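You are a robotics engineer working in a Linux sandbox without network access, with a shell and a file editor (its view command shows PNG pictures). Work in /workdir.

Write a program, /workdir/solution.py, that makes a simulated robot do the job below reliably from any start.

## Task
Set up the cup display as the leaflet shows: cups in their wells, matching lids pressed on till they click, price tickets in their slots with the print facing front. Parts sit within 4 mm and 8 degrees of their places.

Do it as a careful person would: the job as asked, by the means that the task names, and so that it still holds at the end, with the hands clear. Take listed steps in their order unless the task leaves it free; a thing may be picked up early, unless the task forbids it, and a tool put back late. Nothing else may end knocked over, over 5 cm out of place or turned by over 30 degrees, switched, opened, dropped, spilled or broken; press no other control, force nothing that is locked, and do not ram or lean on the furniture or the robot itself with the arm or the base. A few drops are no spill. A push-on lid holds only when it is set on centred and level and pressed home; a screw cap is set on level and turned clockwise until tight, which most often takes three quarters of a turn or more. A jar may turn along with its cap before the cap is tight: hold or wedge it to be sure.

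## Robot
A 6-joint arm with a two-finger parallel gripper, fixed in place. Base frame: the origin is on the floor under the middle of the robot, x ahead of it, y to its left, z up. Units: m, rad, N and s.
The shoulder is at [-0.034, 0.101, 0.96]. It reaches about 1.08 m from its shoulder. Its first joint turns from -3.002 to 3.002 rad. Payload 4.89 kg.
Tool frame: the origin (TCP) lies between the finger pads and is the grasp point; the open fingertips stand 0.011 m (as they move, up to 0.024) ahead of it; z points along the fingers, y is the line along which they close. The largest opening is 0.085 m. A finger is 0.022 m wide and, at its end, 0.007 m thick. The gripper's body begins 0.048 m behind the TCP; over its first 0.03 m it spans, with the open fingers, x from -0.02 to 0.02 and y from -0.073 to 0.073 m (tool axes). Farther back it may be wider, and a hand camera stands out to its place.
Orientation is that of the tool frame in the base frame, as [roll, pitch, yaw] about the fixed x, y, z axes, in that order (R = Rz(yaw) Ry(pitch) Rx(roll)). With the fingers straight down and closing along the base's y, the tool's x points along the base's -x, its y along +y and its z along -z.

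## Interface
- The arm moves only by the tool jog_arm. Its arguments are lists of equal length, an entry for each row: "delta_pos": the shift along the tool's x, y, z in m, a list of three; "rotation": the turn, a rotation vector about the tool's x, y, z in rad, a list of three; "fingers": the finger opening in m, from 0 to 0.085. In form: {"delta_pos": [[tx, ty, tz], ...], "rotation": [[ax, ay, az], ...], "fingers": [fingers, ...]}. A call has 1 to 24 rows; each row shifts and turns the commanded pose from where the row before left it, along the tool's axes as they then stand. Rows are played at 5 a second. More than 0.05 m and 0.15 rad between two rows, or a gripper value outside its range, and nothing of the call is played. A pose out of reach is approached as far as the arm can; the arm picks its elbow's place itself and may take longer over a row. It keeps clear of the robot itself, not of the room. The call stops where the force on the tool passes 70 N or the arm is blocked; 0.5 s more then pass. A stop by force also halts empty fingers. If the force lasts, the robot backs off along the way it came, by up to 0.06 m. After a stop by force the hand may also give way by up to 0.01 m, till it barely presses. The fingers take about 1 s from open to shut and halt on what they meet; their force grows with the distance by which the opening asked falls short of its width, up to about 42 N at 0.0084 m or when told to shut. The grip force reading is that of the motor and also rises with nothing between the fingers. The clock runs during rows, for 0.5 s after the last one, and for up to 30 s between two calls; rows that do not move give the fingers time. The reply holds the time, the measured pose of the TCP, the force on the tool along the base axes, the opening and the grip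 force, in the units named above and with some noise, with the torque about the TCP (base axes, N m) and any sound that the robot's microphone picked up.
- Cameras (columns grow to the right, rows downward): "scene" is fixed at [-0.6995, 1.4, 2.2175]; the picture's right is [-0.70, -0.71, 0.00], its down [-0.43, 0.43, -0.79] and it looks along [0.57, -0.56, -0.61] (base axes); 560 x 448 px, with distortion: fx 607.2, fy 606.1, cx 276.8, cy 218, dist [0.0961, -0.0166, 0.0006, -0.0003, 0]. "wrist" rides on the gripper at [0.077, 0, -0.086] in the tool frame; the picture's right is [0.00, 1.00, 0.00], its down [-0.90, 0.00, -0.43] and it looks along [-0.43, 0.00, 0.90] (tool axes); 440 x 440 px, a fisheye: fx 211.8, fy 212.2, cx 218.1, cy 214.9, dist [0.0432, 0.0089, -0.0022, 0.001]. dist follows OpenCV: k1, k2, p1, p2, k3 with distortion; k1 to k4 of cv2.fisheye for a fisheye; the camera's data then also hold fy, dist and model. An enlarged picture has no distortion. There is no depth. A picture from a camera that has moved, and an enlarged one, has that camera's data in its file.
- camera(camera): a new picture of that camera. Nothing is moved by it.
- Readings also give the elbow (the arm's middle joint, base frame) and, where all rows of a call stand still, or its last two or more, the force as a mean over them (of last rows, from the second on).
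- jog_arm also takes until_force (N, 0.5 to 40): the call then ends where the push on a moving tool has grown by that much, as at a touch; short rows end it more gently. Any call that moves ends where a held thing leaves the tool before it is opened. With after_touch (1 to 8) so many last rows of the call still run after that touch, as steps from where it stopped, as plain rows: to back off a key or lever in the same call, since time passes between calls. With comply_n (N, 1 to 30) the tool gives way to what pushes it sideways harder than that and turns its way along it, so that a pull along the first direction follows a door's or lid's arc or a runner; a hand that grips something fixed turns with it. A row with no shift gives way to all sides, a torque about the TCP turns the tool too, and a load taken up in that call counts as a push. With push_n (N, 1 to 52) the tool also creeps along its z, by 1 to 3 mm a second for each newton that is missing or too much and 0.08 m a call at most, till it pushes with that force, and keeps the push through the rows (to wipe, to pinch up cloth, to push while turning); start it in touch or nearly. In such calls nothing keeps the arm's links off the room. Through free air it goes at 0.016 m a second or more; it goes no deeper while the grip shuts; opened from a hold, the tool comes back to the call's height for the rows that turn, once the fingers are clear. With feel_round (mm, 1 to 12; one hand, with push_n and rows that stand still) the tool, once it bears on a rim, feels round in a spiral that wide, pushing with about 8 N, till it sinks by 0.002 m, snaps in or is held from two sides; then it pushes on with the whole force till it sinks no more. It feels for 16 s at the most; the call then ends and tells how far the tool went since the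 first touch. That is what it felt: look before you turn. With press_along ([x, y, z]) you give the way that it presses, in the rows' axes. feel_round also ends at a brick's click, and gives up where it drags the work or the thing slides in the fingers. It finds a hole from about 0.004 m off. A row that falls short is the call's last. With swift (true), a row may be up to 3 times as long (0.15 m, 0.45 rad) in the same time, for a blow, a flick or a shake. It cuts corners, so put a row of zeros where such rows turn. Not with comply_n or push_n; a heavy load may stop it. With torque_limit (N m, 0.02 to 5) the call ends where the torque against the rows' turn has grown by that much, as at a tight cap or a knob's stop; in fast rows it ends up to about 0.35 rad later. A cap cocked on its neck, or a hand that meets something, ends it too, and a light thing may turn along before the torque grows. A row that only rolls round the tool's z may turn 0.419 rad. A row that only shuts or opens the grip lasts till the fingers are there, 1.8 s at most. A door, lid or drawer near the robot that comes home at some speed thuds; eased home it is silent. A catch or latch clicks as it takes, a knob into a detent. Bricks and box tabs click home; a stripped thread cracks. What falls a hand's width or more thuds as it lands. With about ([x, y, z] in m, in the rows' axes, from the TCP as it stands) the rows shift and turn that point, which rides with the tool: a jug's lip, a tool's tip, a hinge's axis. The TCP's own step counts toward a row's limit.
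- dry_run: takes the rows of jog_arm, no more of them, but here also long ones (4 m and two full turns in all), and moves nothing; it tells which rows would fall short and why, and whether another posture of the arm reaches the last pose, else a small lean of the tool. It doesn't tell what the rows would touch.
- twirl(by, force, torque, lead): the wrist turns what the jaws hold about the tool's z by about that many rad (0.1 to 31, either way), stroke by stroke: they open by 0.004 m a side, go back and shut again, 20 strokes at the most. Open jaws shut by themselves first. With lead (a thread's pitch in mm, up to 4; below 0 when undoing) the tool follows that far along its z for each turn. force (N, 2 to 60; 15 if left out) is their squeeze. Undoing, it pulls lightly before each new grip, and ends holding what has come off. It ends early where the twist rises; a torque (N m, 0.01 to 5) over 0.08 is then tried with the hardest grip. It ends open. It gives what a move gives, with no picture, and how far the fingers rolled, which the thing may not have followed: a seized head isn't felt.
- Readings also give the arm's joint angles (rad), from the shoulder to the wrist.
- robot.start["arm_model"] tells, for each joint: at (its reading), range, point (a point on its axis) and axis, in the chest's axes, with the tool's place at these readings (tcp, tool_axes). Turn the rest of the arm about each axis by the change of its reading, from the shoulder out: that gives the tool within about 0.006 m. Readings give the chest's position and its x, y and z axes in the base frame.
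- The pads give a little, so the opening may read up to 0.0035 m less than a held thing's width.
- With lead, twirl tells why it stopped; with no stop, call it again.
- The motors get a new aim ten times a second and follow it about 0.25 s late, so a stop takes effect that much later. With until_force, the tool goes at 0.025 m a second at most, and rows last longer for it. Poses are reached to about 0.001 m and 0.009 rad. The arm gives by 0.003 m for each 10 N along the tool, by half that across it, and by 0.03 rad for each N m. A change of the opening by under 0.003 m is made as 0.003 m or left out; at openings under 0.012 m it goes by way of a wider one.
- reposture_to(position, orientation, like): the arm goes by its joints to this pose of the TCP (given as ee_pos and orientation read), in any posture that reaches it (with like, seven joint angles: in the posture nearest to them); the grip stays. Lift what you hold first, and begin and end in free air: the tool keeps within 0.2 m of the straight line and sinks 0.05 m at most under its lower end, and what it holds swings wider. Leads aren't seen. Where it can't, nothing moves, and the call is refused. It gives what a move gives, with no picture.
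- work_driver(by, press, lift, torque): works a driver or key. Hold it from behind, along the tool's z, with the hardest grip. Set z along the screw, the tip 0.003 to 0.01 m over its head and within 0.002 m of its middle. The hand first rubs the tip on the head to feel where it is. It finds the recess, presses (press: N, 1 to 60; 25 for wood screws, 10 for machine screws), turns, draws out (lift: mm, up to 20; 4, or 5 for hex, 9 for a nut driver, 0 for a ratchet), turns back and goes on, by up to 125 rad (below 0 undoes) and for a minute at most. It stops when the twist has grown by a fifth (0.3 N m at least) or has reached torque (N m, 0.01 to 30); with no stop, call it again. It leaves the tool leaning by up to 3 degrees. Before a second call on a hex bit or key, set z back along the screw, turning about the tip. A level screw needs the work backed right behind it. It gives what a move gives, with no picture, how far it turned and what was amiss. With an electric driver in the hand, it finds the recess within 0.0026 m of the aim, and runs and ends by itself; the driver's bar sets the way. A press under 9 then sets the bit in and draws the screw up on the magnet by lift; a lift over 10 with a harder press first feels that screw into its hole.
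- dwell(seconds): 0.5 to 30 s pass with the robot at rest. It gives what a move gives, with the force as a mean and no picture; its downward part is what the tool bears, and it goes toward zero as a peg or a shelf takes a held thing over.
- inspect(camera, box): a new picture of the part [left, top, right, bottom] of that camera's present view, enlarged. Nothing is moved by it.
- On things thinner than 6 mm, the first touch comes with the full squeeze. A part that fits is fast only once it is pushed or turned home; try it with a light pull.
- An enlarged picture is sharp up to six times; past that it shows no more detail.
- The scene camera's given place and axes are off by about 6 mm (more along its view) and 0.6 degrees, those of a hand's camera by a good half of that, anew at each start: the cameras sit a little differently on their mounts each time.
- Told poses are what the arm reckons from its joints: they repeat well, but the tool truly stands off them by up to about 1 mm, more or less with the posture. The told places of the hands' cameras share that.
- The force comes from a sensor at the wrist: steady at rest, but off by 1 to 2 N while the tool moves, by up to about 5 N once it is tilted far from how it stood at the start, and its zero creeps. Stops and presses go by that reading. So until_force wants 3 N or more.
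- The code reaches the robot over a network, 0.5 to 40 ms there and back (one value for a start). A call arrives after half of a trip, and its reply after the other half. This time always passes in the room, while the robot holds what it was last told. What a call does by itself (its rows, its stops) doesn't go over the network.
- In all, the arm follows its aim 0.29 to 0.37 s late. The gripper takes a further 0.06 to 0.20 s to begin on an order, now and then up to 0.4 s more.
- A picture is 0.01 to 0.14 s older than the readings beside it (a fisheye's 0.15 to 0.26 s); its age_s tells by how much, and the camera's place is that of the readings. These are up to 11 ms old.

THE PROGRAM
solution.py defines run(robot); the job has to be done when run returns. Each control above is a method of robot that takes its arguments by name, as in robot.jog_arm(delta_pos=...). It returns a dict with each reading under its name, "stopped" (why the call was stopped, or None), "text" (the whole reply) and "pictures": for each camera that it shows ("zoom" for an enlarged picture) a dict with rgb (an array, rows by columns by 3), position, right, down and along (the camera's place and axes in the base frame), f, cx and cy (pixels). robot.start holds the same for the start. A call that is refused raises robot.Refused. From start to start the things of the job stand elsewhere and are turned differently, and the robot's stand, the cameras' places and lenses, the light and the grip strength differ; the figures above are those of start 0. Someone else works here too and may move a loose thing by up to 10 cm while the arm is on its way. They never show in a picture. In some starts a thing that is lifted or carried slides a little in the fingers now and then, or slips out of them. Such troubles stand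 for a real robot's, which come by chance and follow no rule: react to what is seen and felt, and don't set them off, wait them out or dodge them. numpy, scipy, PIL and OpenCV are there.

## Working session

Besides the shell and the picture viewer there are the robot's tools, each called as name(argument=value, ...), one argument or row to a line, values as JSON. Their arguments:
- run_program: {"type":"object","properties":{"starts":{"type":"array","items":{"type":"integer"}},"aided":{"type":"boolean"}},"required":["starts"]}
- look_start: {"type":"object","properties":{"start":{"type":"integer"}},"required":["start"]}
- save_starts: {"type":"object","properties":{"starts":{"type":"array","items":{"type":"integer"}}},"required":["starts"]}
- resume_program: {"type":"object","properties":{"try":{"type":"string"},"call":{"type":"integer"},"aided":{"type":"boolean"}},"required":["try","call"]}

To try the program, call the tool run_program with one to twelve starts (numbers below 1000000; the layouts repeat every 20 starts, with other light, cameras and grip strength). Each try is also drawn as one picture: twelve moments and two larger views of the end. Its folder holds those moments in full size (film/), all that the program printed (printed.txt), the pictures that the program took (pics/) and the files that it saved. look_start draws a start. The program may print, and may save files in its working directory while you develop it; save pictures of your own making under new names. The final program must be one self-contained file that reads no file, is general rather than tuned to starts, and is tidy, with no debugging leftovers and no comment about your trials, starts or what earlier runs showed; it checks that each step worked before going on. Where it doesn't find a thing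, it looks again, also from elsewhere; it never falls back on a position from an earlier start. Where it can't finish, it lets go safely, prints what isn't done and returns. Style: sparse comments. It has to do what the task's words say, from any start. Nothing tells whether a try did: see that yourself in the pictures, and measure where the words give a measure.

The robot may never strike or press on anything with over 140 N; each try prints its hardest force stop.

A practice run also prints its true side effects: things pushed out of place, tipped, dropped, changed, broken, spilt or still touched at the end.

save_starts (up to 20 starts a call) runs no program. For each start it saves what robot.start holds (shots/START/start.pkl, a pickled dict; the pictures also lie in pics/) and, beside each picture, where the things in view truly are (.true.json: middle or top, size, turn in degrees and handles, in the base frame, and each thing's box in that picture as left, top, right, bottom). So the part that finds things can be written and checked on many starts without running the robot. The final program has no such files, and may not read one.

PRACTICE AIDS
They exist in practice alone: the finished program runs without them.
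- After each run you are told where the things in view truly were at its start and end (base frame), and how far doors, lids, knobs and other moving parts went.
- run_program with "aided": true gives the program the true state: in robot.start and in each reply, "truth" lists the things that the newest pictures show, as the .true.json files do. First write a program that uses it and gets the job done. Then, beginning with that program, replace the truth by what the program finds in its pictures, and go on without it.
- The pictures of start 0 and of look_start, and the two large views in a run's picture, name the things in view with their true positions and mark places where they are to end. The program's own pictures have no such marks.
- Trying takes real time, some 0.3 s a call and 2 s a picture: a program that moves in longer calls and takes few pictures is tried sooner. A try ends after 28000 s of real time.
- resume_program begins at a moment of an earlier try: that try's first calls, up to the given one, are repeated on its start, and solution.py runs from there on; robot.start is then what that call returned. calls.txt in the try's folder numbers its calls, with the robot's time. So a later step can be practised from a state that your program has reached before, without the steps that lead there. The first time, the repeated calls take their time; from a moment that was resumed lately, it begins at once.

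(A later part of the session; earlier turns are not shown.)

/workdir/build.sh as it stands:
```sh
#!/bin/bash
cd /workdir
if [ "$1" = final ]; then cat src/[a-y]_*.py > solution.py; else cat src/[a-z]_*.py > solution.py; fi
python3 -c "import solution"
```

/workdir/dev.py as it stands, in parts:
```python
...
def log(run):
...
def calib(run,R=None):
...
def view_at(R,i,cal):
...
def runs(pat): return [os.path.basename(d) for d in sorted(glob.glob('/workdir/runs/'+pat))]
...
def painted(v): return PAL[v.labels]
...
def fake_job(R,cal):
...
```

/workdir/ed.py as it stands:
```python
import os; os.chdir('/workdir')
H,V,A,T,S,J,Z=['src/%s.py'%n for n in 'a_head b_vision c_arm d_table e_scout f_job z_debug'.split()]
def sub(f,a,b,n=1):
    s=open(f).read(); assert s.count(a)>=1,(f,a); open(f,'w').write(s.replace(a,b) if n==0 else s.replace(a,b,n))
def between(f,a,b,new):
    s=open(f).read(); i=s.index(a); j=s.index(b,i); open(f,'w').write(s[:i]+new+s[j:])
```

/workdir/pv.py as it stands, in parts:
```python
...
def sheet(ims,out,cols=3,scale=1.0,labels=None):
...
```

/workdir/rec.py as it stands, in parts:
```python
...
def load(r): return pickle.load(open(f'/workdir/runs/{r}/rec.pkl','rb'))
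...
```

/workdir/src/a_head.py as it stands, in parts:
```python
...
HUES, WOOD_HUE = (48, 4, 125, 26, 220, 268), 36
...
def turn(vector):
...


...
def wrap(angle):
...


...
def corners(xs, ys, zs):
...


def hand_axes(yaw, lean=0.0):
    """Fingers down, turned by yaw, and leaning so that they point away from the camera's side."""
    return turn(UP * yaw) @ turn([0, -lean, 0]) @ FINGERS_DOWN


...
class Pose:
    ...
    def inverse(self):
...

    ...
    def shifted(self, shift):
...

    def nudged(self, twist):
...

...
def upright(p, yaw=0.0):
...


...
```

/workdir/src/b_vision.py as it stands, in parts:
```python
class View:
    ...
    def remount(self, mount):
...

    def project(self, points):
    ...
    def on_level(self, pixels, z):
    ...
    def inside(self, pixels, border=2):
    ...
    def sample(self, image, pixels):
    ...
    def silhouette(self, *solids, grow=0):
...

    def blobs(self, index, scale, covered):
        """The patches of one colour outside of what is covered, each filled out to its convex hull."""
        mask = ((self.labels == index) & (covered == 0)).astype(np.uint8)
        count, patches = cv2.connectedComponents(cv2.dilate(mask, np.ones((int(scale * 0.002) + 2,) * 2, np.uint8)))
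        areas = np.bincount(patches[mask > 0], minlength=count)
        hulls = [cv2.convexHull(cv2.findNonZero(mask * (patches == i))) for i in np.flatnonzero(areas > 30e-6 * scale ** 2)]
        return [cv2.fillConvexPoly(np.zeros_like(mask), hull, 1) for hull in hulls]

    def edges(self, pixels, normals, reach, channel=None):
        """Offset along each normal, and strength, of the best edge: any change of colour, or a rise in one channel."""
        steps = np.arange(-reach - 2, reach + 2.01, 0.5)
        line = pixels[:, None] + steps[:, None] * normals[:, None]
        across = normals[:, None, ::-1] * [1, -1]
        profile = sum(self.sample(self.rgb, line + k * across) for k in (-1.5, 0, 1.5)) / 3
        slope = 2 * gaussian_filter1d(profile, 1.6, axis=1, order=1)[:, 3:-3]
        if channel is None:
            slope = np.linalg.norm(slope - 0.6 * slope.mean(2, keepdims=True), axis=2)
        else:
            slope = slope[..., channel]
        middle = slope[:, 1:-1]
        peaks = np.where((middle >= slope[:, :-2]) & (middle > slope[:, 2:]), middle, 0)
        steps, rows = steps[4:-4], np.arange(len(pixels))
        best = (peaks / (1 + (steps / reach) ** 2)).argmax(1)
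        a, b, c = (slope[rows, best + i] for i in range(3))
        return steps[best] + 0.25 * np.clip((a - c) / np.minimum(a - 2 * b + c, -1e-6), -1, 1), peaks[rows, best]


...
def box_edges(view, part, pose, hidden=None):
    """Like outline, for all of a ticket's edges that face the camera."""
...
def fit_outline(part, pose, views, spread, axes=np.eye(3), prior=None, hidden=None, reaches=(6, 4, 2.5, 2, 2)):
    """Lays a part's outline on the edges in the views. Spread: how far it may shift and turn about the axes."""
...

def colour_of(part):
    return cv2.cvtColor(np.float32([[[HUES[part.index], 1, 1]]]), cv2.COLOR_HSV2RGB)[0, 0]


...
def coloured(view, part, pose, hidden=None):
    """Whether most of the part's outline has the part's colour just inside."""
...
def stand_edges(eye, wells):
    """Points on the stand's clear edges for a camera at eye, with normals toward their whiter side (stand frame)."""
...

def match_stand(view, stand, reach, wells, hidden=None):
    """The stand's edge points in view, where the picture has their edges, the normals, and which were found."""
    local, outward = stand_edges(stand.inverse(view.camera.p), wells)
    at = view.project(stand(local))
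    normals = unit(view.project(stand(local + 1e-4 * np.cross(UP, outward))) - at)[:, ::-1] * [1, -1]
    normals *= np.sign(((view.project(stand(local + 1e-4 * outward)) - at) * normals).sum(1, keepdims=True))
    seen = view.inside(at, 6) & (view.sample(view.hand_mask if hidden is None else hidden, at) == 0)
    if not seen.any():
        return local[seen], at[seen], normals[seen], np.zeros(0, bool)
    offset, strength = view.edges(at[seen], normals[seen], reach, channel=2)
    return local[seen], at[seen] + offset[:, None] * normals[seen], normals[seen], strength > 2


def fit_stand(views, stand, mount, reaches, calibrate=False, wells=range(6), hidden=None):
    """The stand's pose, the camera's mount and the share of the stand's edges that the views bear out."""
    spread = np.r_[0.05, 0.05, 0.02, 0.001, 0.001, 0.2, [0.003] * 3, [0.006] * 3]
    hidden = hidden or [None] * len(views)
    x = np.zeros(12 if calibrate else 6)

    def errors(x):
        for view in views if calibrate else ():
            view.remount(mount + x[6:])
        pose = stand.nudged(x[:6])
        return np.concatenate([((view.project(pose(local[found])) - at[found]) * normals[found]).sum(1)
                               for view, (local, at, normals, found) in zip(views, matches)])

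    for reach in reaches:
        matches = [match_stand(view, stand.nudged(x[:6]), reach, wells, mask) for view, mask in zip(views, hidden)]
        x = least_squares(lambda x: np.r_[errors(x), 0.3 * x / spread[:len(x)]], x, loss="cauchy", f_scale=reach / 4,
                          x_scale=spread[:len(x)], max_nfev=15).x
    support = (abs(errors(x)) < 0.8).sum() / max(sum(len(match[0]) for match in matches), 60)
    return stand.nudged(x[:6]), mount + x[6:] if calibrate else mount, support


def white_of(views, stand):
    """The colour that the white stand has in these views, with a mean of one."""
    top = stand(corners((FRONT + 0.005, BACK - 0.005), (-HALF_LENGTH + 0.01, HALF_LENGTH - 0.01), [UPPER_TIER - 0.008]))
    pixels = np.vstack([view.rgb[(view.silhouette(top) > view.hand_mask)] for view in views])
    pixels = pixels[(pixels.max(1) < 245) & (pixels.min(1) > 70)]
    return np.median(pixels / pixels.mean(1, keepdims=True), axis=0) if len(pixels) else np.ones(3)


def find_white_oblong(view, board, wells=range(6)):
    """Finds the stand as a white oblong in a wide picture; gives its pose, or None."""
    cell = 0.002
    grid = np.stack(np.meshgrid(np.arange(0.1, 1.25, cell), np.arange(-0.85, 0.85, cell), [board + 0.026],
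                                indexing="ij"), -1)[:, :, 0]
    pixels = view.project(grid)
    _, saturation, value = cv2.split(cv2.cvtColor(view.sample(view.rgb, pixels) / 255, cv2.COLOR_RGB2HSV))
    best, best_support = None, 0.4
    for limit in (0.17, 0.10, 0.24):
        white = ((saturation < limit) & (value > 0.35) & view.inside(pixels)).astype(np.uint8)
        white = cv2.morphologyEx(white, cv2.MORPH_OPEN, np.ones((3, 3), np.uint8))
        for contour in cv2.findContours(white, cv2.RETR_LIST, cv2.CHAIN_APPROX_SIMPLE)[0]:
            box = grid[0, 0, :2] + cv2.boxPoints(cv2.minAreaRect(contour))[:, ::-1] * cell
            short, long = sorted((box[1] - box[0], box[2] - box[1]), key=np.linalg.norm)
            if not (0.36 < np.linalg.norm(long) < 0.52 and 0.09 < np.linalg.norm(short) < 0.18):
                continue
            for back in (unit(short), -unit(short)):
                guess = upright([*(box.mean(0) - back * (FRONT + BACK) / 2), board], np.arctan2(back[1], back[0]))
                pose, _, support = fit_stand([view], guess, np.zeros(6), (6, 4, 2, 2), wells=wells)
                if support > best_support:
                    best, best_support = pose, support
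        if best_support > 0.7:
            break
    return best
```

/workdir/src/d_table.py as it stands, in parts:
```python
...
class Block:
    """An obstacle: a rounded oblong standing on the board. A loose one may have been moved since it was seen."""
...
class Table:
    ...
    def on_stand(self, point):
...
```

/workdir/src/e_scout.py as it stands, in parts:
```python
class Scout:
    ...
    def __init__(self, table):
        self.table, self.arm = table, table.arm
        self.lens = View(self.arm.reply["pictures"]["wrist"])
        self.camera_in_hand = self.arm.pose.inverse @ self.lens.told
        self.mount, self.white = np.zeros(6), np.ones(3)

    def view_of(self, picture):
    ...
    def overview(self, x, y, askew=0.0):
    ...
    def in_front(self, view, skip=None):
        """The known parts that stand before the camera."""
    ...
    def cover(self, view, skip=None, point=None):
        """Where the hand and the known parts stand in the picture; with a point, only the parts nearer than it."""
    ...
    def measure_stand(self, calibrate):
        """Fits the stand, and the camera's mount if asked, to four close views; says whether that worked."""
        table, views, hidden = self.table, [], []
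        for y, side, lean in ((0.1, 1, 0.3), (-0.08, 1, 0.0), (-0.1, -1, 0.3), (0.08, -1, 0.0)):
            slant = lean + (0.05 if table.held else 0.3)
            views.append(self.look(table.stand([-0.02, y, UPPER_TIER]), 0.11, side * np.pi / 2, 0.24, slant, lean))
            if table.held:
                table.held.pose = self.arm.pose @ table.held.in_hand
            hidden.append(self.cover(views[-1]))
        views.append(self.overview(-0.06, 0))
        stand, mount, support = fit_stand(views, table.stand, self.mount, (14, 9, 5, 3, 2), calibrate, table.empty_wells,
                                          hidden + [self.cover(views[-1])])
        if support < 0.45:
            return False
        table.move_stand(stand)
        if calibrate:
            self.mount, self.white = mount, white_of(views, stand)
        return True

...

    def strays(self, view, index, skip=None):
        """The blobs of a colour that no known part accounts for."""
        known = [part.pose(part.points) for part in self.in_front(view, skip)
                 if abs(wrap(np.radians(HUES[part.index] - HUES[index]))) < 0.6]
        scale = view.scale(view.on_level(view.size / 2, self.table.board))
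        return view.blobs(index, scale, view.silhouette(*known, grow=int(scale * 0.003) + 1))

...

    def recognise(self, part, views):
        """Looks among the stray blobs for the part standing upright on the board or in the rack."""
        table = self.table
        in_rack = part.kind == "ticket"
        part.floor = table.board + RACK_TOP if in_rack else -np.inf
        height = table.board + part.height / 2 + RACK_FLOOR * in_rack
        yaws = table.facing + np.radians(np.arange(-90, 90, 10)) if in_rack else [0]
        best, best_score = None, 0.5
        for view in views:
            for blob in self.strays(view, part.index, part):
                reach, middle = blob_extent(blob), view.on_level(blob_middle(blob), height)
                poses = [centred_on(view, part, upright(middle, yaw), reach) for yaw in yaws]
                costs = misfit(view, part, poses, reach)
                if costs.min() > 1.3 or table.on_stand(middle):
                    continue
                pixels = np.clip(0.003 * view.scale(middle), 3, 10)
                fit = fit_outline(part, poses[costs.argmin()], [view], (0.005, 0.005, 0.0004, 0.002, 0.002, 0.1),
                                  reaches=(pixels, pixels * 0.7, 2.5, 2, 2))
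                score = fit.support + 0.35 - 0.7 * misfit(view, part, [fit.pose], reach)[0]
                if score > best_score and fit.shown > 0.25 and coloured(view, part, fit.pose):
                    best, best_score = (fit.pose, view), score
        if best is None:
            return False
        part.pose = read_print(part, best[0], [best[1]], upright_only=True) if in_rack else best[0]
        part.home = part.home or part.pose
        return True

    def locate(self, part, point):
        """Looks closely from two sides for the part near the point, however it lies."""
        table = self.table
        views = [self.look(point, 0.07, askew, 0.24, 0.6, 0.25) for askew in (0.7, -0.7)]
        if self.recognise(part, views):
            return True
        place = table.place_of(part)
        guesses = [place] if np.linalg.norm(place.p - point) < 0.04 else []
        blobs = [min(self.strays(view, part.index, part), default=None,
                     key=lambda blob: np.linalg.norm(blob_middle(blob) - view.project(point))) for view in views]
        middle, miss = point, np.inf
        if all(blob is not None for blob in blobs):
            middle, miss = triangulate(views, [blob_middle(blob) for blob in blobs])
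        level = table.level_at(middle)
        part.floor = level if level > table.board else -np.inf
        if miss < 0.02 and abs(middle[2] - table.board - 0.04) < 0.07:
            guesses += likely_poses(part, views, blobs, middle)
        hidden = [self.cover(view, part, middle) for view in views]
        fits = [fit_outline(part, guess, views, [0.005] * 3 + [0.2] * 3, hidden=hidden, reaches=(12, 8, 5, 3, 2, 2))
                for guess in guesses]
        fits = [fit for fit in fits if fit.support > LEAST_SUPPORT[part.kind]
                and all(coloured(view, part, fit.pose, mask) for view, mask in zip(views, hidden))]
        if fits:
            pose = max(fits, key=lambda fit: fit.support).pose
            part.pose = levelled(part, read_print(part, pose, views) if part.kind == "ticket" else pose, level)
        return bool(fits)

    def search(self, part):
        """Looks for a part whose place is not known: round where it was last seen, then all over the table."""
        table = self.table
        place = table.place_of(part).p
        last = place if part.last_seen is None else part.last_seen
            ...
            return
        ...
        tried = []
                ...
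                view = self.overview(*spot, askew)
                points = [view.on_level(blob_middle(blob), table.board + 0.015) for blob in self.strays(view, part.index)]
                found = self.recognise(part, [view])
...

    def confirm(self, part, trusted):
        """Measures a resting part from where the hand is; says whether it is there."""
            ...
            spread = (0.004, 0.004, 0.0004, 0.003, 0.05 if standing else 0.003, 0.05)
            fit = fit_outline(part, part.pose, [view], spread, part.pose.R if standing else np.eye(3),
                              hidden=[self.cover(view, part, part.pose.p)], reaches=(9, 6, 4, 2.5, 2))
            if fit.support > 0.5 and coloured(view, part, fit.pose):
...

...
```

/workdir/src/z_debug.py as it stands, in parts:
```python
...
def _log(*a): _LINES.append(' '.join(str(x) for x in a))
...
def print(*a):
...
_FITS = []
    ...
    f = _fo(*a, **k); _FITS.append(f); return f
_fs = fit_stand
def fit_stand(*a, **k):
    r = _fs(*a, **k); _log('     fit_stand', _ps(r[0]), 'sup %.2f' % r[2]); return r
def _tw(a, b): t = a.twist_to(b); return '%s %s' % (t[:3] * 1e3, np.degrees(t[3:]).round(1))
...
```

View /workdir/tmp/v.png

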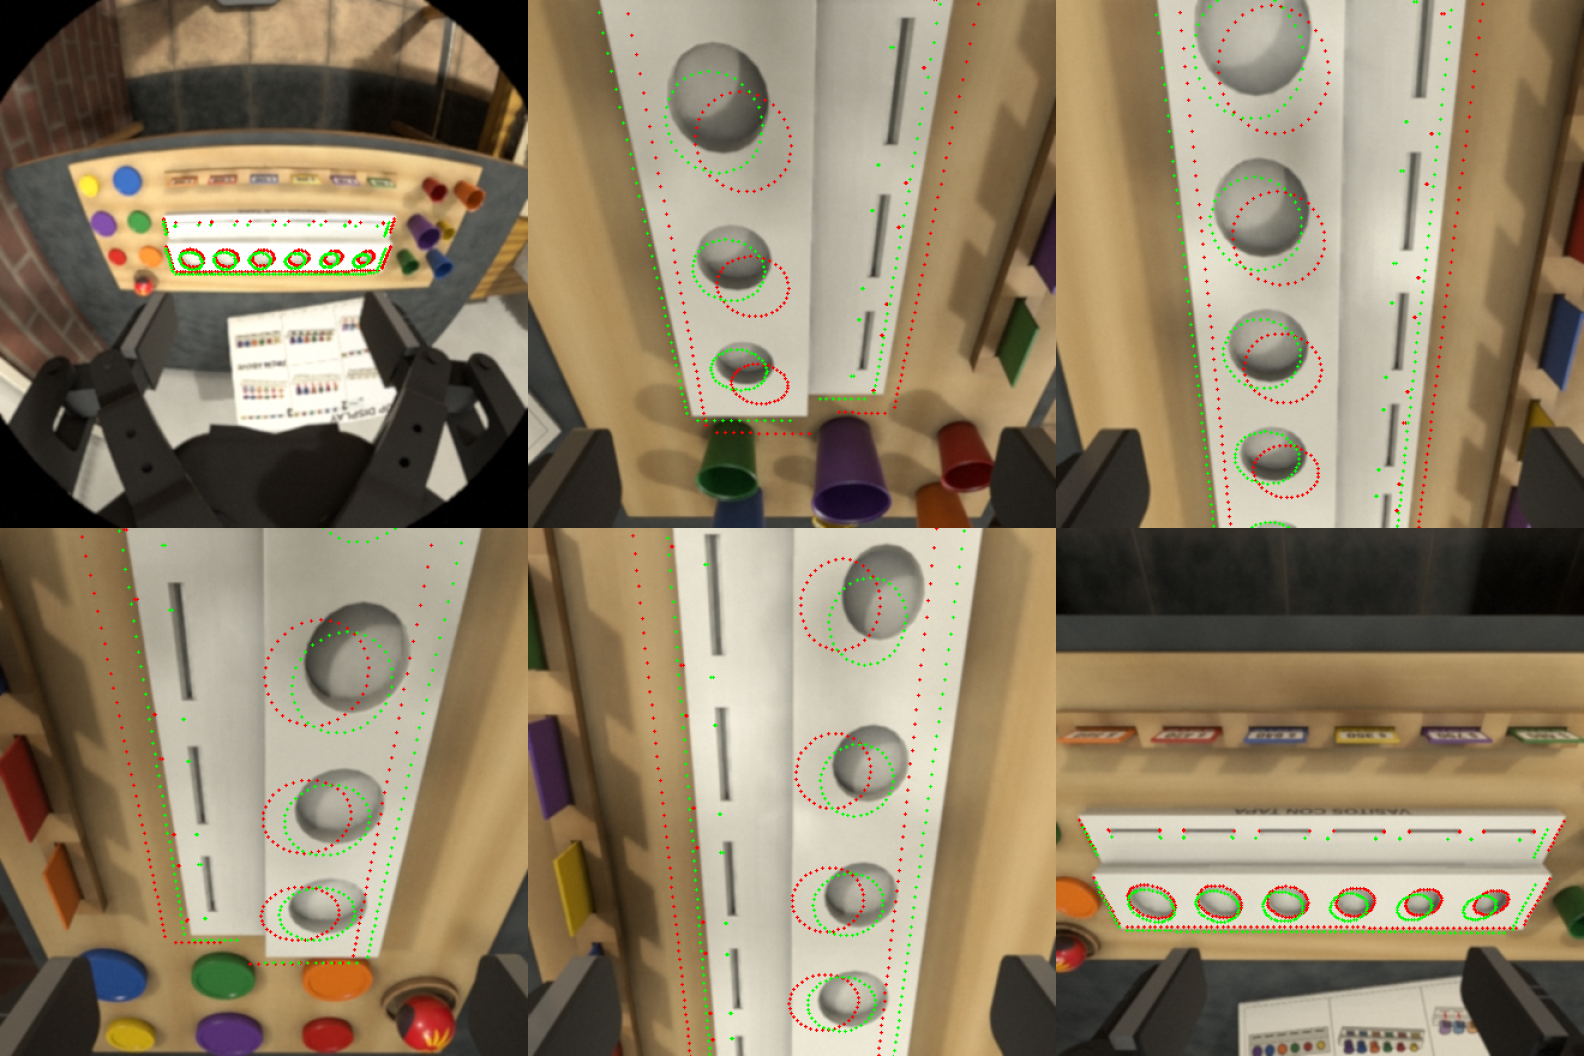

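```bash
cd /workdir && cat > e2.py <<'EOF'
from ed import *
between(V,'def fit_stand(','def white_of(','''def slide_stand(view, stand, wells, hidden):
    """The stand's pose as this one view alone has it, up to some centimetres from the guess."""
    local, outward = stand_edges(stand.inverse(view.camera.p), wells)
    offsets = np.linspace(-0.027, 0.027, 37)
    shifts = corners(offsets, offsets, [0])
    blue = cv2.GaussianBlur(view.rgb[..., 2], (0, 0), 2)
    dark, light = (view.project(stand(local + side * outward) + shifts[:, None]) for side in (-0.0012, 0.0012))
    seen = view.inside(dark) & (view.sample(hidden, dark) == 0)
    scores = (np.clip(view.sample(blue, light) - view.sample(blue, dark), -5, 15) * seen).sum(1)
    return fit_stand([view], stand.shifted(shifts[scores.argmax()]), np.zeros(6), (9, 5), False, wells, [hidden])[0]


def fit_stand(views, stand, mount, reaches, calibrate, wells, hidden, leads=None):
    """The stand's pose, the camera's mount and the share of the stand's edges that the views bear out."""
    spread = np.r_[0.05, 0.05, 0.02, 0.001, 0.001, 0.2, [0.003] * 3, [0.006] * 3]
    x = np.zeros(12 if calibrate else 6)

    def errors(x):
        for view in views if calibrate else ():
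            view.remount(mount + x[6:])
        pose = stand.nudged(x[:6])
        return np.concatenate([((view.project(pose(local[found])) - at[found]) * normals[found]).sum(1)
                               for view, (local, at, normals, found) in zip(views, matches)])

    for reach in reaches:
        poses = leads or [stand.nudged(x[:6])] * len(views)
        matches = [match_stand(view, pose, reach, wells, mask) for view, pose, mask in zip(views, poses, hidden)]
        x = least_squares(lambda x: np.r_[errors(x), 0.3 * x / spread[:len(x)]], x, f_scale=reach / 4,
                          loss="soft_l1" if leads else "cauchy", x_scale=spread[:len(x)], max_nfev=25).x
        leads = None
    support = (abs(errors(x)) < 0.8).sum() / max(sum(len(match[0]) for match in matches), 60)
    return stand.nudged(x[:6]), mount + x[6:] if calibrate else mount, support


''')
sub(V,'def match_stand(view, stand, reach, wells, hidden=None):','def match_stand(view, stand, reach, wells, hidden):')
sub(V,'''    seen = view.inside(at, 6) & (view.sample(view.hand_mask if hidden is None else hidden, at) == 0)
    if not seen.any():''','''    seen = view.inside(at, 6) & (view.sample(hidden, at) == 0)
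    if not seen.any():''')
sub(V,'fit_stand([view], guess, np.zeros(6), (6, 4, 2, 2), wells=wells)','fit_stand([view], guess, np.zeros(6), (6, 4, 2, 2), False, wells, [view.hand_mask])')
sub(V,'def find_white_oblong(view, board, wells=range(6)):','def find_white_oblong(view, board, wells):')
between(S,'        views.append(self.overview(-0.06, 0))\n','        if support < 0.45','''        views.append(self.overview(-0.06, 0))
        hidden.append(self.cover(views[-1]))
        wells = table.empty_wells
        leads = [slide_stand(view, table.stand, wells, mask) for view, mask in zip(views, hidden)]
        stand, mount, support = fit_stand(views, table.stand, self.mount, (6, 9, 5, 3, 2), calibrate, wells, hidden, leads)
''')
sub(S,'if support < 0.45','if support < 0.6')
EOF
python3 e2.py; cat > t14.py <<'EOF'
from dev import *
import time
rng=np.random.default_rng(0)
for run in runs('01[23]_*'):
    R=load(run); ins=[i for i,r in enumerate(R) if r[0]=='inspect'][:5]
    cal=[None,np.zeros(6),np.ones(3)]
    first=[i for i,r in enumerate(R) if r[0]=='camera'][0]
    stand0=find_white_oblong(view_at(R,first,cal),0.732,range(6))
    out=[]
    for k in range(3):
        t=time.time()
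        stand=stand0.nudged(np.r_[rng.uniform(-1,1,3)*[0.01,0.01,0.006],0,0,rng.uniform(-.02,.02)]*(k>0))
        views=[view_at(R,i,cal) for i in ins]; hid=[v.hand_mask for v in views]
        leads=[slide_stand(v,stand,range(6),m) for v,m in zip(views,hid)]
        st,mount,sup=fit_stand(views,stand,np.zeros(6),(6,9,5,3,2),True,range(6),hid,leads)
        out.append('%s %.2f'%(st.p*1e3,sup))
    print(run,*out,mount*1e3,'%.1fs'%(time.time()-t))
EOF
python3 t14.py
```

```text
012_start1 [721.57 131.85 733.21] 0.99 [721.57 131.85 733.21] 0.99 [721.57 131.85 733.21] 0.99 [-0.41 -0.91 -0.53  3.11  0.63  7.24] 0.7s
012_start8 [670.45  82.52 733.45] 0.99 [670.45  82.52 733.45] 0.99 [670.44  82.52 733.45] 0.99 [ 0.42  0.95 -4.62  8.13 -7.31  0.58] 0.8s
012_start9 [720.44 131.34 733.41] 1.00 [720.44 131.34 733.41] 1.00 [720.44 131.34 733.41] 1.00 [ 0.02  2.68  0.28  5.46 -6.91 -0.63] 1.2s
013_start0 [620.84 132.45 734.67] 0.99 [620.84 132.45 734.67] 0.99 [620.84 132.45 734.67] 0.99 [-0.    0.86 -8.83  2.32  9.97  4.04] 1.0s
013_start10 [620.75 -16.96 732.93] 0.99 [620.75 -16.96 732.93] 0.99 [620.75 -16.96 732.93] 0.99 [ 0.74 -0.68 -1.67  3.18  5.47 -1.58] 0.7s
013_start14 [720.87  81.53 733.29] 0.99 [720.87  81.53 733.29] 0.99 [720.87  81.53 733.29] 0.99 [ 0.49  2.92 -5.32  2.84  0.21 -1.5 ] 0.6s
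013_start16 [770.74  82.85 733.41] 0.99 [770.74  82.85 733.41] 0.99 [770.74  82.85 733.41] 0.99 [-5.91 -0.3  -2.75 -4.44 -5.09 -2.47] 0.7s
013_start17 [821.36  82.46 733.31] 0.99 [821.36  82.46 733.31] 0.99 [821.36  82.46 733.31] 0.99 [-2.7   4.79  9.75 -3.74 -6.79  5.37] 0.7s
013_start6 [720.54  31.18 732.64] 1.00 [720.54  31.18 732.64] 1.00 [720.54  31.18 732.64] 1.00 [-0.19  4.91  0.29 -0.48 -4.64  1.01] 1.1s
013_start8 [670.4   82.5  733.64] 0.98 [670.4   82.5  733.64] 0.98 [670.4   82.5  733.64] 0.98 [ 0.41  1.12 -4.85  8.15 -7.16  0.16] 0.8s
013_start9 [720.47 131.39 733.07] 1.00 [720.47 131.39 733.07] 1.00 [720.47 131.39 733.07] 1.00 [-0.    2.52  0.61  5.76 -6.94 -0.67] 1.1s
```

```bash
cd /workdir && cat > e3.py <<'EOF'
from ed import *
sub(V,'def colour_of(part):','''def fit_part(part, pose, *arguments, **options):
    """Like fit_outline; a ticket's edges lie so close together that its fit is begun from several places."""
    starts = product((0, -0.002, 0.002), (0, -0.06, 0.06)) if part.kind == "ticket" else [(0, 0)]
    best = None
    for shift, angle in starts:
        fit = fit_outline(part, pose @ upright([shift, 0, 0], angle), *arguments, **options)
        best = max(best or fit, fit, key=lambda fit: fit.support)
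        if best.support > 0.92:
            break
    return best


def colour_of(part):''')
between(H,'    def blobs(self','    def edges(','''    def blobs(self, mask, scale):
        """The patches of a mask, each filled out to its convex hull."""
        mask = mask.astype(np.uint8)
        count, patches = cv2.connectedComponents(cv2.dilate(mask, disc(scale * 0.002 + 2)))
        areas = np.bincount(patches[mask > 0], minlength=count)
        hulls = [cv2.convexHull(cv2.findNonZero(mask * (patches == i))) for i in np.flatnonzero(areas > 30e-6 * scale ** 2)]
        return [cv2.fillConvexPoly(np.zeros_like(mask), hull, 1) for hull in hulls]

''')
sub(H,'def hand_axes(','''def disc(width):
    return cv2.getStructuringElement(cv2.MORPH_ELLIPSE, (max(int(width), 1),) * 2)


def hand_axes(''')
between(S,'    def strays(','    def recognise(','''    def board_scale(self, view):
        return view.scale(view.on_level(view.size / 2, self.table.board))

    def unexplained(self, view, parts):
        """The pixels on which none of these parts lies."""
        solids = [part.pose(part.points) for part in parts]
        return view.silhouette(*solids, grow=int(self.board_scale(view) * 0.003) + 1) == 0

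    def strays(self, view, part):
        """The blobs of the part's colour that no other known part accounts for."""
        alike = [other for other in self.in_front(view, part) if abs(wrap(np.radians(HUES[other.index] - HUES[part.index]))) < 0.9]
        return view.blobs((view.labels == part.index) & self.unexplained(view, alike), self.board_scale(view))

    def note_clutter(self, view):
        """Coloured things that are no known part become obstacles."""
        table, scale = self.table, self.board_scale(view)
        table.clutter = [block for block in table.clutter
                         if not view.inside(view.project(block.pose.p), block.radius * view.scale(block.pose.p))]
        mask = ((view.labels >= 0) & self.unexplained(view, self.in_front(view))).astype(np.uint8)
        for blob in view.blobs(cv2.morphologyEx(mask, cv2.MORPH_OPEN, disc(scale * 0.01)), scale):
            points = view.on_level(cv2.findNonZero(blob)[:, 0].astype(float), table.board + 0.03)
            centre, radius = cv2.minEnclosingCircle(points[:, :2].astype(np.float32))
            middle = np.r_[centre, table.board + 0.03]
            if 0.012 < radius < 0.06 and not table.on_stand(middle):
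                table.clutter.append(Block(upright(middle), (0, 0), radius + 0.008, table.board + 0.062, True))

''')
sub(S,'self.strays(view, part.index, part)','self.strays(view, part)',0)
sub(S,'self.strays(view, part.index)','self.strays(view, part)',0)
sub(S,'''fit = fit_outline(part, poses[costs.argmin()], [view], (0.005, 0.005, 0.0004, 0.002, 0.002, 0.1),
                                  reaches''','''fit = fit_part(part, poses[costs.argmin()], [view], (0.005, 0.005, 0.0004, 0.002, 0.002, 0.1),
                               reaches''')
sub(S,'''fit = fit_outline(part, part.pose, [view], spread, part.pose.R if standing else np.eye(3),
                              hidden''','''fit = fit_part(part, part.pose, [view], spread, part.pose.R if standing else np.eye(3),
                           hidden''')
sub(S,'''fits = [fit_outline(part, guess, views,''','''fits = [fit_part(part, guess, views,''')
sub(S,'''        self.camera_in_hand = self.arm.pose.inverse @ self.lens.told
        self.mount, self.white = np.zeros(6), np.ones(3)
''','''        self.told_camera = self.arm.pose.inverse @ self.lens.told
        self.mount, self.white = np.zeros(6), np.ones(3)

    @property
    def camera_in_hand(self):
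        return self.told_camera @ Pose(self.mount[:3], turn(self.mount[3:]))
''')
sub(Z,'''_fs = fit_stand''','''_fp = fit_part
def fit_part(*a, **k):
    n = len(_FITS); f = _fp(*a, **k); _FITS[n:] = [f]; return f
_fs = fit_stand''')
sub(Z,"r = _fs(*a, **k); _log(","r = _fs(*a, **k); len(a[0]) > 1 and _log(")
EOF
python3 e3.py; ./build.sh; cat > t15.py <<'EOF'
from dev import *
import time
for run in runs('01[23]_*'):
    if run.endswith('17'): continue
    R=load(run); cal=calib(run,R); job=fake_job(R,cal); sc=job.scout; tb=job.table
    ins=[i for i,r in enumerate(R) if r[0]=='inspect']
    views=[view_at(R,i,cal) for i in ins[5:10]]
    t=time.time()
    for p in tb.parts: sc.recognise(p,views)
    for v in views: sc.note_clutter(v)
    print(run,'%.1fs'%(time.time()-t),[p.name for p in tb.parts if p.pose is None],[ (tb.stand.inverse(p.pose.p)[0]*1e3).round(1).item() for p in tb.tickets if p.pose],[ round(np.degrees(p.pose.yaw),1).item() for p in tb.tickets if p.pose], [((tb.stand.inverse(b.pose.p)[:2]*1e3).round().tolist(), round(b.radius*1e3)) for b in tb.clutter])
    # replay confirms
    out=[]
    for l in log(run):
        m=re.search(r'\[(\d+) \d+s\] confirm (\w+) (\w+) (\w+)',l)
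        if m:
            p=[q for q in tb.parts if q.name==m.group(2)+' '+m.group(3)][0]
            if p.pose is None: continue
            v=view_at(R,int(m.group(1)),cal); sc.zoom=lambda *a: v
            n=len(tb.clutter); ok=sc.confirm(p,False)
            if not ok or len(tb.clutter)>n: out.append((p.name,ok,[((tb.stand.inverse(b.pose.p)[:2]*1e3).round().tolist(), round(b.radius*1e3)) for b in tb.clutter[n:]]))
            if p.kind=='ticket': out.append('%.1f/%.1f'%(tb.stand.inverse(p.pose.p)[0]*1e3,np.degrees(p.pose.yaw)))
        m=re.search(r'\] pick (\w+) (\w+)',l)
        if m: [q for q in tb.parts if q.name==m.group(1)+' '+m.group(2)][0].pose=None
    print('    ',out)
EOF
python3 t15.py
```

```text
012_start1 1.6s ['blue ticket'] [-153.6, -153.6, -154.2, -155.3, -153.3] [-1.7, -0.1, 1.5, -0.6, 0.6] [([-239.0, -449.0], 26), ([-239.0, -424.0], 25), ([-238.0, -408.0], 27), ([-311.0, -223.0], 26), ([-284.0, -234.0], 31), ([-270.0, -248.0], 22), ([-250.0, -237.0], 40), ([241.0, -86.0], 25), ([-163.0, -26.0], 28), ([239.0, -105.0], 25)]
     [('blue cup', True, [([17.0, 358.0], 36)]), ('blue lid', True, [([-220.0, -282.0], 28), ([-219.0, -345.0], 22)]), ('red lid', True, [([88.0, -311.0], 29), ([87.0, -323.0], 24)]), ('yellow lid', True, [([-219.0, -350.0], 25)]), ('orange lid', True, [([83.0, -306.0], 42)]), '-154.0/0.1', '-155.1/-2.8', '-153.9/-0.0', ('red ticket', False, []), '-153.6/-0.1', '-154.1/0.2', '-153.9/-0.0', '-154.0/-0.5']
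012_start8 1.8s [] [-153.8, -155.1, -155.0, -155.3, -154.5, -154.0] [-0.7, 0.1, 0.9, -1.1, -1.6, -0.0] [([-240.0, -450.0], 27), ([-240.0, -424.0], 27), ([-240.0, -409.0], 29), ([-3.0, -585.0], 27), ([127.0, -643.0], 23), ([179.0, -670.0], 32), ([298.0, -249.0], 22), ([297.0, -291.0], 24), ([296.0, -312.0], 25), ([-316.0, -224.0], 31), ([-286.0, -243.0], 39), ([-250.0, -241.0], 43), ([-250.0, 235.0], 42), ([-163.0, -25.0], 29)]
     [('blue cup', True, [([21.0, 363.0], 31)]), ('orange lid', True, [([81.0, -305.0], 33)]), ('orange lid', True, [([85.0, -304.0], 36), ([116.0, -276.0], 34)]), ('orange lid', True, [([81.0, -305.0], 34)]), ('orange lid', True, [([81.0, -309.0], 35), ([74.0, -291.0], 23)]), ('red lid', True, [([82.0, -311.0], 30)]), ('yellow lid', True, [([-221.0, -353.0], 26), ([-222.0, -373.0], 23)]), '-154.0/0.0', '-153.9/0.0', '-154.0/0.1', ('orange ticket', False, []), '-155.3/-1.1', '-155.6/-4.0', '-155.0/3.2', ('red ticket', False, []), '-155.1/0.1', '-154.2/-0.1']
012_start9 1.6s ['green ticket', 'blue ticket'] [-153.8, -153.6, -155.1, -154.2] [2.8, -0.2, -0.8, -0.2] [([-237.0, -449.0], 25), ([-239.0, -424.0], 22), ([-237.0, -407.0], 26), ([-311.0, -222.0], 30), ([-286.0, -243.0], 39), ([-248.0, -240.0], 40)]
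     [('blue cup', True, [([13.0, 361.0], 34)]), ('red cup', True, [([-156.0, 182.0], 22)]), ('blue lid', True, [([-220.0, -296.0], 31)]), ('orange lid', True, [([81.0, -305.0], 33)]), ('orange lid', True, [([86.0, -304.0], 36)]), ('red lid', True, [([81.0, -313.0], 27)]), ('yellow lid', True, [([-209.0, -371.0], 26)]), '-154.0/-0.0', '-154.0/-0.0', '-153.9/0.0', '-154.0/0.1']
013_start0 1.1s [] [-155.1, -154.1, -155.1, -154.2, -153.9, -155.3] [-3.0, -0.1, -2.9, -0.1, 0.4, 2.9] [([-241.0, -451.0], 27), ([-241.0, -426.0], 26), ([84.0, -310.0], 38), ([102.0, -311.0], 23), ([-237.0, 475.0], 24)]
     [('blue cup', True, [([18.0, 367.0], 28)]), ('orange lid', True, [([85.0, -305.0], 36), ([124.0, -280.0], 32)]), ('red lid', True, [([92.0, -313.0], 24), ([88.0, -311.0], 29), ([91.0, -314.0], 25)]), '-154.7/4.3', '-153.9/0.2', '-154.1/0.1', ('green ticket', False, []), '-155.1/-2.9', ('green ticket', False, []), '-155.1/-2.9', '-154.2/0.2', '-155.1/-2.8']
013_start10 1.7s [] [-156.3, -153.6, -154.2, -153.5, -153.9, -154.2] [0.0, -0.2, -0.1, -0.0, 0.2, 0.2] [([-238.0, -448.0], 26), ([86.0, -309.0], 36), ([307.0, 55.0], 23), ([-239.0, -408.0], 25), ([104.0, -310.0], 23), ([-253.0, 196.0], 33)]
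     [('blue cup', True, [([16.0, 363.0], 31)]), ('blue lid', True, [([-91.0, -258.0], 26), ([-214.0, -276.0], 23)]), ('blue lid', True, [([-104.0, -274.0], 27)]), ('orange lid', True, [([85.0, -304.0], 35), ([120.0, -271.0], 31)]), ('red lid', True, [([85.0, -310.0], 30)]), ('yellow lid', True, [([-217.0, -350.0], 24)]), ('yellow lid', True, [([-237.0, -376.0], 23), ([-232.0, -384.0], 23)]), '-153.5/-0.0', '-153.5/0.1', '-153.4/0.1', '-154.0/0.1', '-153.6/-0.0', ('yellow ticket', False, []), '-156.3/0.0', ('yellow ticket', False, []), '-156.3/0.0', ('yellow ticket', False, []), '-156.3/0.0', ('yellow ticket', False, []), '-156.3/0.0', ('yellow ticket', False, []), '-156.3/0.0', ('yellow ticket', False, []), '-156.3/0.0', ('yellow ticket', False, []), '-156.3/0.0', ('yellow ticket', False, []), '-156.3/0.0', ('yellow ticket', False, []), '-156.3/0.0', ('yellow ticket', False, []), '-156.3/0.0', ('yellow ticket', False, []), '-156.3/0.0', ('yellow ticket', False, []), '-156.3/0.0', ('yellow ticket', False, []), '-156.3/0.0', ('yellow ticket', False, []), '-156.3/0.0', ('yellow ticket', False, []), '-156.3/0.0', ('yellow ticket', False, []), '-156.3/0.0', ('yellow ticket', False, []), '-156.3/0.0', ('yellow ticket', False, []), '-156.3/0.0', ('yellow ticket', False, []), '-156.3/0.0', ('yellow ticket', False, []), '-156.3/0.0', ('yellow ticket', False, []), '-156.3/0.0', ('yellow ticket', False, []), '-156.3/0.0', ('yellow ticket', False, []), '-156.3/0.0', ('yellow ticket', False, []), '-156.3/0.0', ('yellow ticket', False, []), '-156.3/0.0', ('yellow ticket', False, []), '-156.3/0.0', ('yellow ticket', False, []), '-156.3/0.0', ('yellow ticket', False, []), '-156.3/0.0']
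013_start14 1.1s [] [-154.1, -154.1, -155.7, -155.4, -154.3, -156.1] [-0.5, -0.4, -3.4, 3.1, 0.1, -0.7] [([-238.0, -449.0], 26), ([-238.0, -424.0], 26), ([-239.0, -407.0], 28), ([84.0, -309.0], 38), ([102.0, -310.0], 23), ([240.0, -225.0], 24), ([236.0, -245.0], 24), ([-159.0, -34.0], 34)]
     [('blue cup', True, [([22.0, 377.0], 36)]), ('orange lid', True, [([86.0, -305.0], 36), ([122.0, -275.0], 35)]), ('red lid', True, [([86.0, -314.0], 28), ([87.0, -317.0], 25)]), ('yellow lid', True, [([-219.0, -374.0], 31), ([-219.0, -441.0], 26)]), ('purple ticket', False, []), '-156.1/-0.7', ('purple ticket', False, []), '-156.1/-0.7', '-154.6/3.7', ('green ticket', False, []), '-155.7/-3.4', ('green ticket', False, []), '-155.7/-3.4', ('green ticket', False, []), '-155.7/-3.4', '-153.8/-0.0', '-153.9/-0.1', '-153.6/-0.1']
013_start16 1.2s [] [-156.1, -154.2, -154.2, -156.2, -154.2, -154.2] [-0.1, -0.3, -0.1, -0.0, 0.3, 0.1] [([-237.0, -452.0], 25), ([-238.0, -416.0], 28), ([86.0, -308.0], 37), ([336.0, -753.0], 35), ([102.0, -309.0], 24)]
     [('blue lid', True, [([-226.0, -287.0], 37)]), ('orange lid', True, [([85.0, -303.0], 35), ([71.0, -293.0], 33)]), ('orange lid', True, [([82.0, -305.0], 34)]), ('red lid', True, [([79.0, -310.0], 29)]), ('yellow lid', True, [([-211.0, -364.0], 27)]), ('yellow lid', True, [([-225.0, -381.0], 23)]), '-154.1/0.1', '-153.9/0.1', ('orange ticket', False, []), '-156.2/-0.0', ('orange ticket', False, []), '-156.2/-0.0', ('orange ticket', False, []), '-156.2/-0.0', '-156.2/0.1', ('orange ticket', False, []), '-156.2/0.1', '-153.7/0.1', '-154.0/0.1', ('yellow ticket', False, []), '-156.1/-0.1', ('yellow ticket', False, []), '-156.1/-0.1']
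013_start6 1.2s [] [-155.8, -153.9, -153.5, -153.6, -154.0, -153.6] [-0.3, -0.3, -0.2, -0.1, 0.4, 0.3] [([-235.0, -449.0], 24), ([-235.0, -413.0], 28), ([87.0, -309.0], 35), ([103.0, -310.0], 24), ([278.0, 137.0], 22), ([273.0, 122.0], 25)]
     [('blue cup', True, [([17.0, 357.0], 36)]), ('red cup', True, [([-216.0, 175.0], 24)]), ('orange lid', True, [([85.0, -306.0], 36)]), ('red lid', True, [([81.0, -314.0], 26)]), ('yellow lid', True, [([-219.0, -356.0], 25)]), ('yellow lid', True, [([-233.0, -384.0], 25)]), '-153.8/-0.1', '-154.0/0.0', '-153.7/-0.0', '-154.0/-0.0', '-153.7/0.1', ('yellow ticket', False, []), '-155.8/-0.3', ('yellow ticket', False, []), '-155.8/-0.3']
013_start8 1.1s [] [-154.9, -155.2, -155.3, -155.1, -153.7, -153.9] [-3.3, -3.2, -3.1, 3.1, 0.3, 0.2] [([-240.0, -450.0], 28), ([-241.0, -414.0], 31), ([-2.0, -587.0], 23), ([84.0, -310.0], 37), ([121.0, -641.0], 23), ([184.0, -669.0], 24), ([102.0, -311.0], 23), ([296.0, -291.0], 24), ([297.0, -313.0], 26)]
     [('blue cup', True, [([21.0, 363.0], 31)]), ('blue lid', True, [([-222.0, -284.0], 30), ([-219.0, -348.0], 23)]), ('orange lid', True, [([85.0, -304.0], 35)]), ('red lid', True, [([85.0, -314.0], 28), ([87.0, -317.0], 24)]), ('yellow lid', True, [([-238.0, -388.0], 31), ([-232.0, -384.0], 23)]), '-154.1/0.0', '-153.7/0.1', '-154.9/4.2', ('green ticket', False, []), '-155.3/-3.1', ('green ticket', False, []), '-155.3/-3.1', ('red ticket', False, []), '-155.2/-3.2', ('red ticket', False, []), '-155.2/-3.2', ('yellow ticket', False, []), '-154.9/-3.3', '-154.9/-2.8', '-154.2/-0.1', '-154.0/-0.0', '-153.9/0.1', '-154.0/-0.0', '-154.1/0.0', '-154.2/-0.1']
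013_start9 1.1s [] [-153.8, -154.0, -154.9, -153.7, -153.8, -153.7] [-0.4, -0.5, -2.9, -0.3, 0.4, 0.5] [([-237.0, -449.0], 24), ([-239.0, -424.0], 23), ([-237.0, -409.0], 27), ([87.0, -310.0], 35), ([107.0, -588.0], 24), ([102.0, -310.0], 24), ([-157.0, -39.0], 29)]
     [('blue cup', True, [([12.0, 353.0], 42)]), ('orange lid', True, [([86.0, -304.0], 35)]), ('red lid', True, [([82.0, -313.0], 27)]), ('yellow lid', True, [([-209.0, -371.0], 25)]), '-154.1/-0.0', '-154.0/0.0', ('green ticket', False, []), '-154.9/-2.9', '-154.2/-0.0', '-154.0/0.0', '-154.1/0.0']Traceback (most recent call last):
  File "/workdir/e3.py", line 15, in <module>
    between(H,'    def blobs(self','    def edges(','''    def blobs(self, mask, scale):
    ~~~~~~~^^^^^^^^^^^^^^^^^^^^^^^^^^^^^^^^^^^^^^^^^^^^^^^^^^^^^^^^^^^^^^^^^^^^^^^^^^^^^
            """The patches of a mask, each filled out to its convex hull."""
            ^^^^^^^^^^^^^^^^^^^^^^^^^^^^^^^^^^^^^^^^^^^^^^^^^^^^^^^^^^^^^^^^
    ...<5 lines>...
    
    
    ''')
    ^^^^
  File "/workdir/ed.py", line 6, in between
    s=open(f).read(); i=s.index(a); j=s.index(b,i); open(f,'w').write(s[:i]+new+s[j:])
                        ~~~~~~~^^^
ValueError: substring not found
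```

```bash
cd /workdir && python3 - <<'EOF'
s=open('e3.py').read()
i=s.index("between(H,'    def blobs")
s="from ed import *\n"+s[i:].replace("between(H,'    def blobs","between(V,'    def blobs")
open('e3.py','w').write(s)
EOF
python3 e3.py && ./build.sh && python3 t15.py | cut -c1-700
```

```text
012_start1 2.8s ['blue ticket'] [-154.9, -154.0, -154.2, -154.6, -153.8] [-3.1, -0.0, 1.5, -2.7, -0.1] [([-239.0, -449.0], 25), ([-310.0, -223.0], 25), ([-283.0, -235.0], 30), ([-267.0, -248.0], 21), ([86.0, -324.0], 26), ([-249.0, 234.0], 44), ([243.0, -106.0], 20)]
     [('red lid', True, [([88.0, -311.0], 29)]), ('orange lid', True, [([87.0, -308.0], 38)]), '-154.0/0.1', '-154.1/-0.1', '-153.9/-0.1', ('red ticket', False, []), '-154.0/-0.0', '-154.1/0.2', '-153.9/-0.0', '-154.0/-0.4']
012_start8 2.5s [] [-154.0, -154.0, -154.0, -154.5, -154.4, -154.0] [-1.9, -1.3, 0.4, -3.1, -1.6, -0.0] [([-242.0, -452.0], 20), ([-271.0, -249.0], 21), ([-252.0, -228.0], 26), ([-249.0, 237.0], 40)]
     [('orange lid', True, [([85.0, -292.0], 23)]), ('orange lid', True, [([84.0, -306.0], 34)]), ('orange lid', True, [([83.0, -306.0], 32), ([121.0, -243.0], 23)]), ('orange lid', True, [([86.0, -308.0], 33)]), ('red lid', True, [([82.0, -311.0], 30)]), '-154.0/0.0', '-153.9/0.0', '-154.0/0.1', '-154.1/-0.0', '-154.1/-0.1', '-154.1/0.1', ('red ticket', False, []), '-154.0/-1.3', '-154.2/-0.1']
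012_start9 2.5s ['green ticket', 'blue ticket'] [-153.8, -154.5, -154.4, -154.2] [2.8, 2.1, -2.8, -0.2] []
     [('orange lid', True, [([84.0, -290.0], 21)]), ('red lid', True, [([79.0, -321.0], 20)]), ('red lid', True, [([81.0, -313.0], 27)]), '-154.0/-0.0', '-154.0/-0.1', '-153.9/0.0', '-154.0/0.1']
013_start0 1.8s [] [-155.5, -154.1, -154.0, -154.0, -153.9, -153.9] [1.1, -0.1, -0.2, 0.1, 0.4, 0.4] [([-241.0, -452.0], 26), ([87.0, -314.0], 37), ([-236.0, 476.0], 23)]
     [('orange lid', True, [([87.0, -306.0], 35)]), ('red lid', True, [([88.0, -311.0], 29)]), '-153.9/0.2', '-153.9/0.2', '-154.1/0.1', ('green ticket', False, []), '-154.0/-0.2', '-153.9/0.3', '-154.2/0.2', '-154.0/0.2']
013_start10 2.1s [] [-153.7, -153.6, -154.2, -153.5, -153.9, -154.2] [-0.3, -0.2, -0.1, -0.0, 0.2, 0.2] [([-239.0, -448.0], 26), ([88.0, -313.0], 37), ([114.0, -586.0], 34), ([-250.0, 190.0], 25)]
     [('orange lid', True, [([86.0, -304.0], 34)]), ('red lid', True, [([84.0, -310.0], 30)]), '-153.5/-0.0', '-153.5/0.1', '-153.4/0.1', '-154.0/0.1', '-153.6/-0.0', '-153.9/0.2', '-153.7/0.0', '-153.8/0.0', '-153.8/0.0', '-153.7/0.0', '-153.8/-0.0', '-153.6/0.1', '-153.8/0.0', '-153.8/0.0', '-153.8/-0.0', '-153.9/-0.0', '-153.8/0.0', '-153.8/0.0', '-153.6/0.0', '-153.7/-0.0', '-153.7/0.0', '-153.8/0.0', '-153.6/0.0', '-153.6/0.0', '-153.9/0.1', '-153.5/0.1', '-153.7/0.0', '-153.8/0.0', '-153.6/0.1', '-153.8/0.0', '-153.6/0.2', '-153.6/0.0', '-153.8/-0.0']
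013_start14 2.1s [] [-154.1, -154.1, -154.5, -154.1, -154.3, -156.1] [-0.5, -0.3, -0.3, -0.0, 0.1, -0.7] [([-239.0, -451.0], 26), ([87.0, -315.0], 38), ([238.0, -245.0], 22)]
     [('orange lid', True, [([87.0, -305.0], 35)]), ('red lid', True, [([86.0, -314.0], 28)]), ('yellow lid', True, [([-217.0, -440.0], 23)]), '-154.1/-0.1', '-154.0/-0.0', '-153.6/-0.0', '-154.0/-0.1', '-154.2/-0.1', '-154.0/-0.0', '-153.8/-0.0', '-153.9/-0.1', '-153.6/-0.1']
013_start16 2.3s [] [-154.0, -154.2, -154.2, -154.0, -154.2, -154.2] [-0.3, -0.3, -0.1, 0.2, 0.3, 0.1] [([-236.0, -452.0], 20), ([88.0, -314.0], 38)]
     [('orange lid', True, [([86.0, -305.0], 34)]), ('orange lid', True, [([85.0, -307.0], 32)]), ('red lid', True, [([79.0, -310.0], 29)]), '-154.1/0.1', '-153.9/0.1', '-153.9/0.2', '-154.0/0.1', '-154.1/0.1', '-154.0/0.1', '-154.3/0.1', '-153.7/0.1', '-154.0/0.1', '-154.0/0.2', '-153.9/0.1']
013_start6 1.4s [] [-153.8, -153.9, -153.5, -153.9, -154.0, -153.6] [-0.3, -0.3, -0.2, 0.2, 0.4, 0.3] [([88.0, -313.0], 37)]
     [('orange lid', True, [([87.0, -306.0], 35)]), ('red lid', True, [([81.0, -315.0], 26)]), '-153.8/-0.1', '-154.0/0.0', '-153.7/-0.0', '-154.0/-0.0', '-153.7/0.1', '-153.8/0.1', '-153.7/0.0']
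013_start8 2.1s [] [-153.7, -154.0, -154.0, -153.9, -153.7, -153.9] [-0.4, -0.4, 0.1, 0.3, 0.3, 0.2] [([87.0, -314.0], 36), ([296.0, -313.0], 23)]
     [('orange lid', True, [([85.0, -306.0], 34)]), ('red lid', True, [([85.0, -314.0], 28)]), '-154.1/0.0', '-153.7/0.1', '-154.1/0.1', '-154.0/0.2', '-154.0/0.0', '-153.8/0.1', '-154.0/0.1', '-154.0/0.1', '-153.9/-0.0', '-154.2/-0.0', '-154.0/-0.0', '-153.9/0.1', '-154.0/-0.0', '-154.1/0.0', '-154.2/-0.1']
013_start9 1.7s [] [-153.8, -154.0, -153.7, -154.0, -153.8, -153.7] [-0.2, -0.3, -0.2, 0.5, 0.1, 0.5] [([88.0, -313.0], 37)]
     [('orange lid', True, [([87.0, -305.0], 34)]), ('red lid', True, [([82.0, -313.0], 27)]), '-154.1/-0.0', '-154.0/0.0', '-154.1/0.2', '-154.2/0.0', '-154.0/0.0', '-154.1/0.0']
```

```bash
cd /workdir && grep "green ticket" runs/013_start0/log.txt | cut -c1-200; i=$(grep -m1 "confirm green ticket" runs/013_start0/log.txt | sed 's/.*\[\([0-9]*\) .*s\] confirm.*/\1/'); cat > t16.py <<'EOF'
from dev import *
run='013_start0'; R=load(run); cal=calib(run,R); job=fake_job(R,cal); sc=job.scout; tb=job.table
ins=[i for i,r in enumerate(R) if r[0]=='inspect']
views=[view_at(R,i,cal) for i in ins[5:10]]
for p in tb.parts: sc.recognise(p,views)
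p=tb.tickets[2]; ims=[]
for l in log(run):
    m=re.search(r'\[(\d+) \d+s\] confirm green ticket',l)
    if m:
        v=view_at(R,int(m.group(1)),cal)
        for q in tb.tickets[3:]: q.pose=None
        fit=fit_part(p,p.pose,[v],(0.004, 0.004, 0.0004, 0.003, 0.05, 0.05),p.pose.R,hidden=[v.hand_mask],reaches=(9,6,4,2.5,2))
        print(fit.support,fit.pose.p*1e3,coloured(v,p,fit.pose))
        im=v.rgb.astype(np.uint8).copy()
        for a in box_edges(v,p,fit.pose)[1]: cv2.circle(im,tuple(int(x) for x in a),1,(255,0,0),-1)
        ims+=[im,painted(v)]
sheet(ims[:4],'tmp/v.png',4,1)
EOF
python3 t16.py
```

```text
  [249 401s] confirm green ticket False sup [0.5] [465.91 295.58 754.61] [-0.  -0.1 -2.6]
  [251 405s] search green ticket [465.38 295.72 754.66] [-0.   0.   0.1]
  [253 409s] confirm green ticket True sup [0.76] [464.53 293.38 754.68] [-0.   0.   0.4]
  [256 414s] pick green ticket w 0.0019 f 35 yaw -90 lean -0 final True in_hand [-0.14 -0.   30.03] [127.3 127.3   0. ]
  [265 430s] seated green ticket True sup 0.97 [-0.05  0.18 -0.86] [ 0.  -0.3 -0. ]
  [298 485s] seated green ticket True sup 0.99 [ 0.14  0.21 -0.87] [ 0.  -0.1 -0.1]
  [308 497s] seated green ticket True sup 0.99 [ 0.05  0.09 -1.17] [ 0.1 -0.1 -0. ]
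0.696969696969697 [469.32 293.6  754.58] False
1.0 [466.61 295.13 754.4 ] True
```

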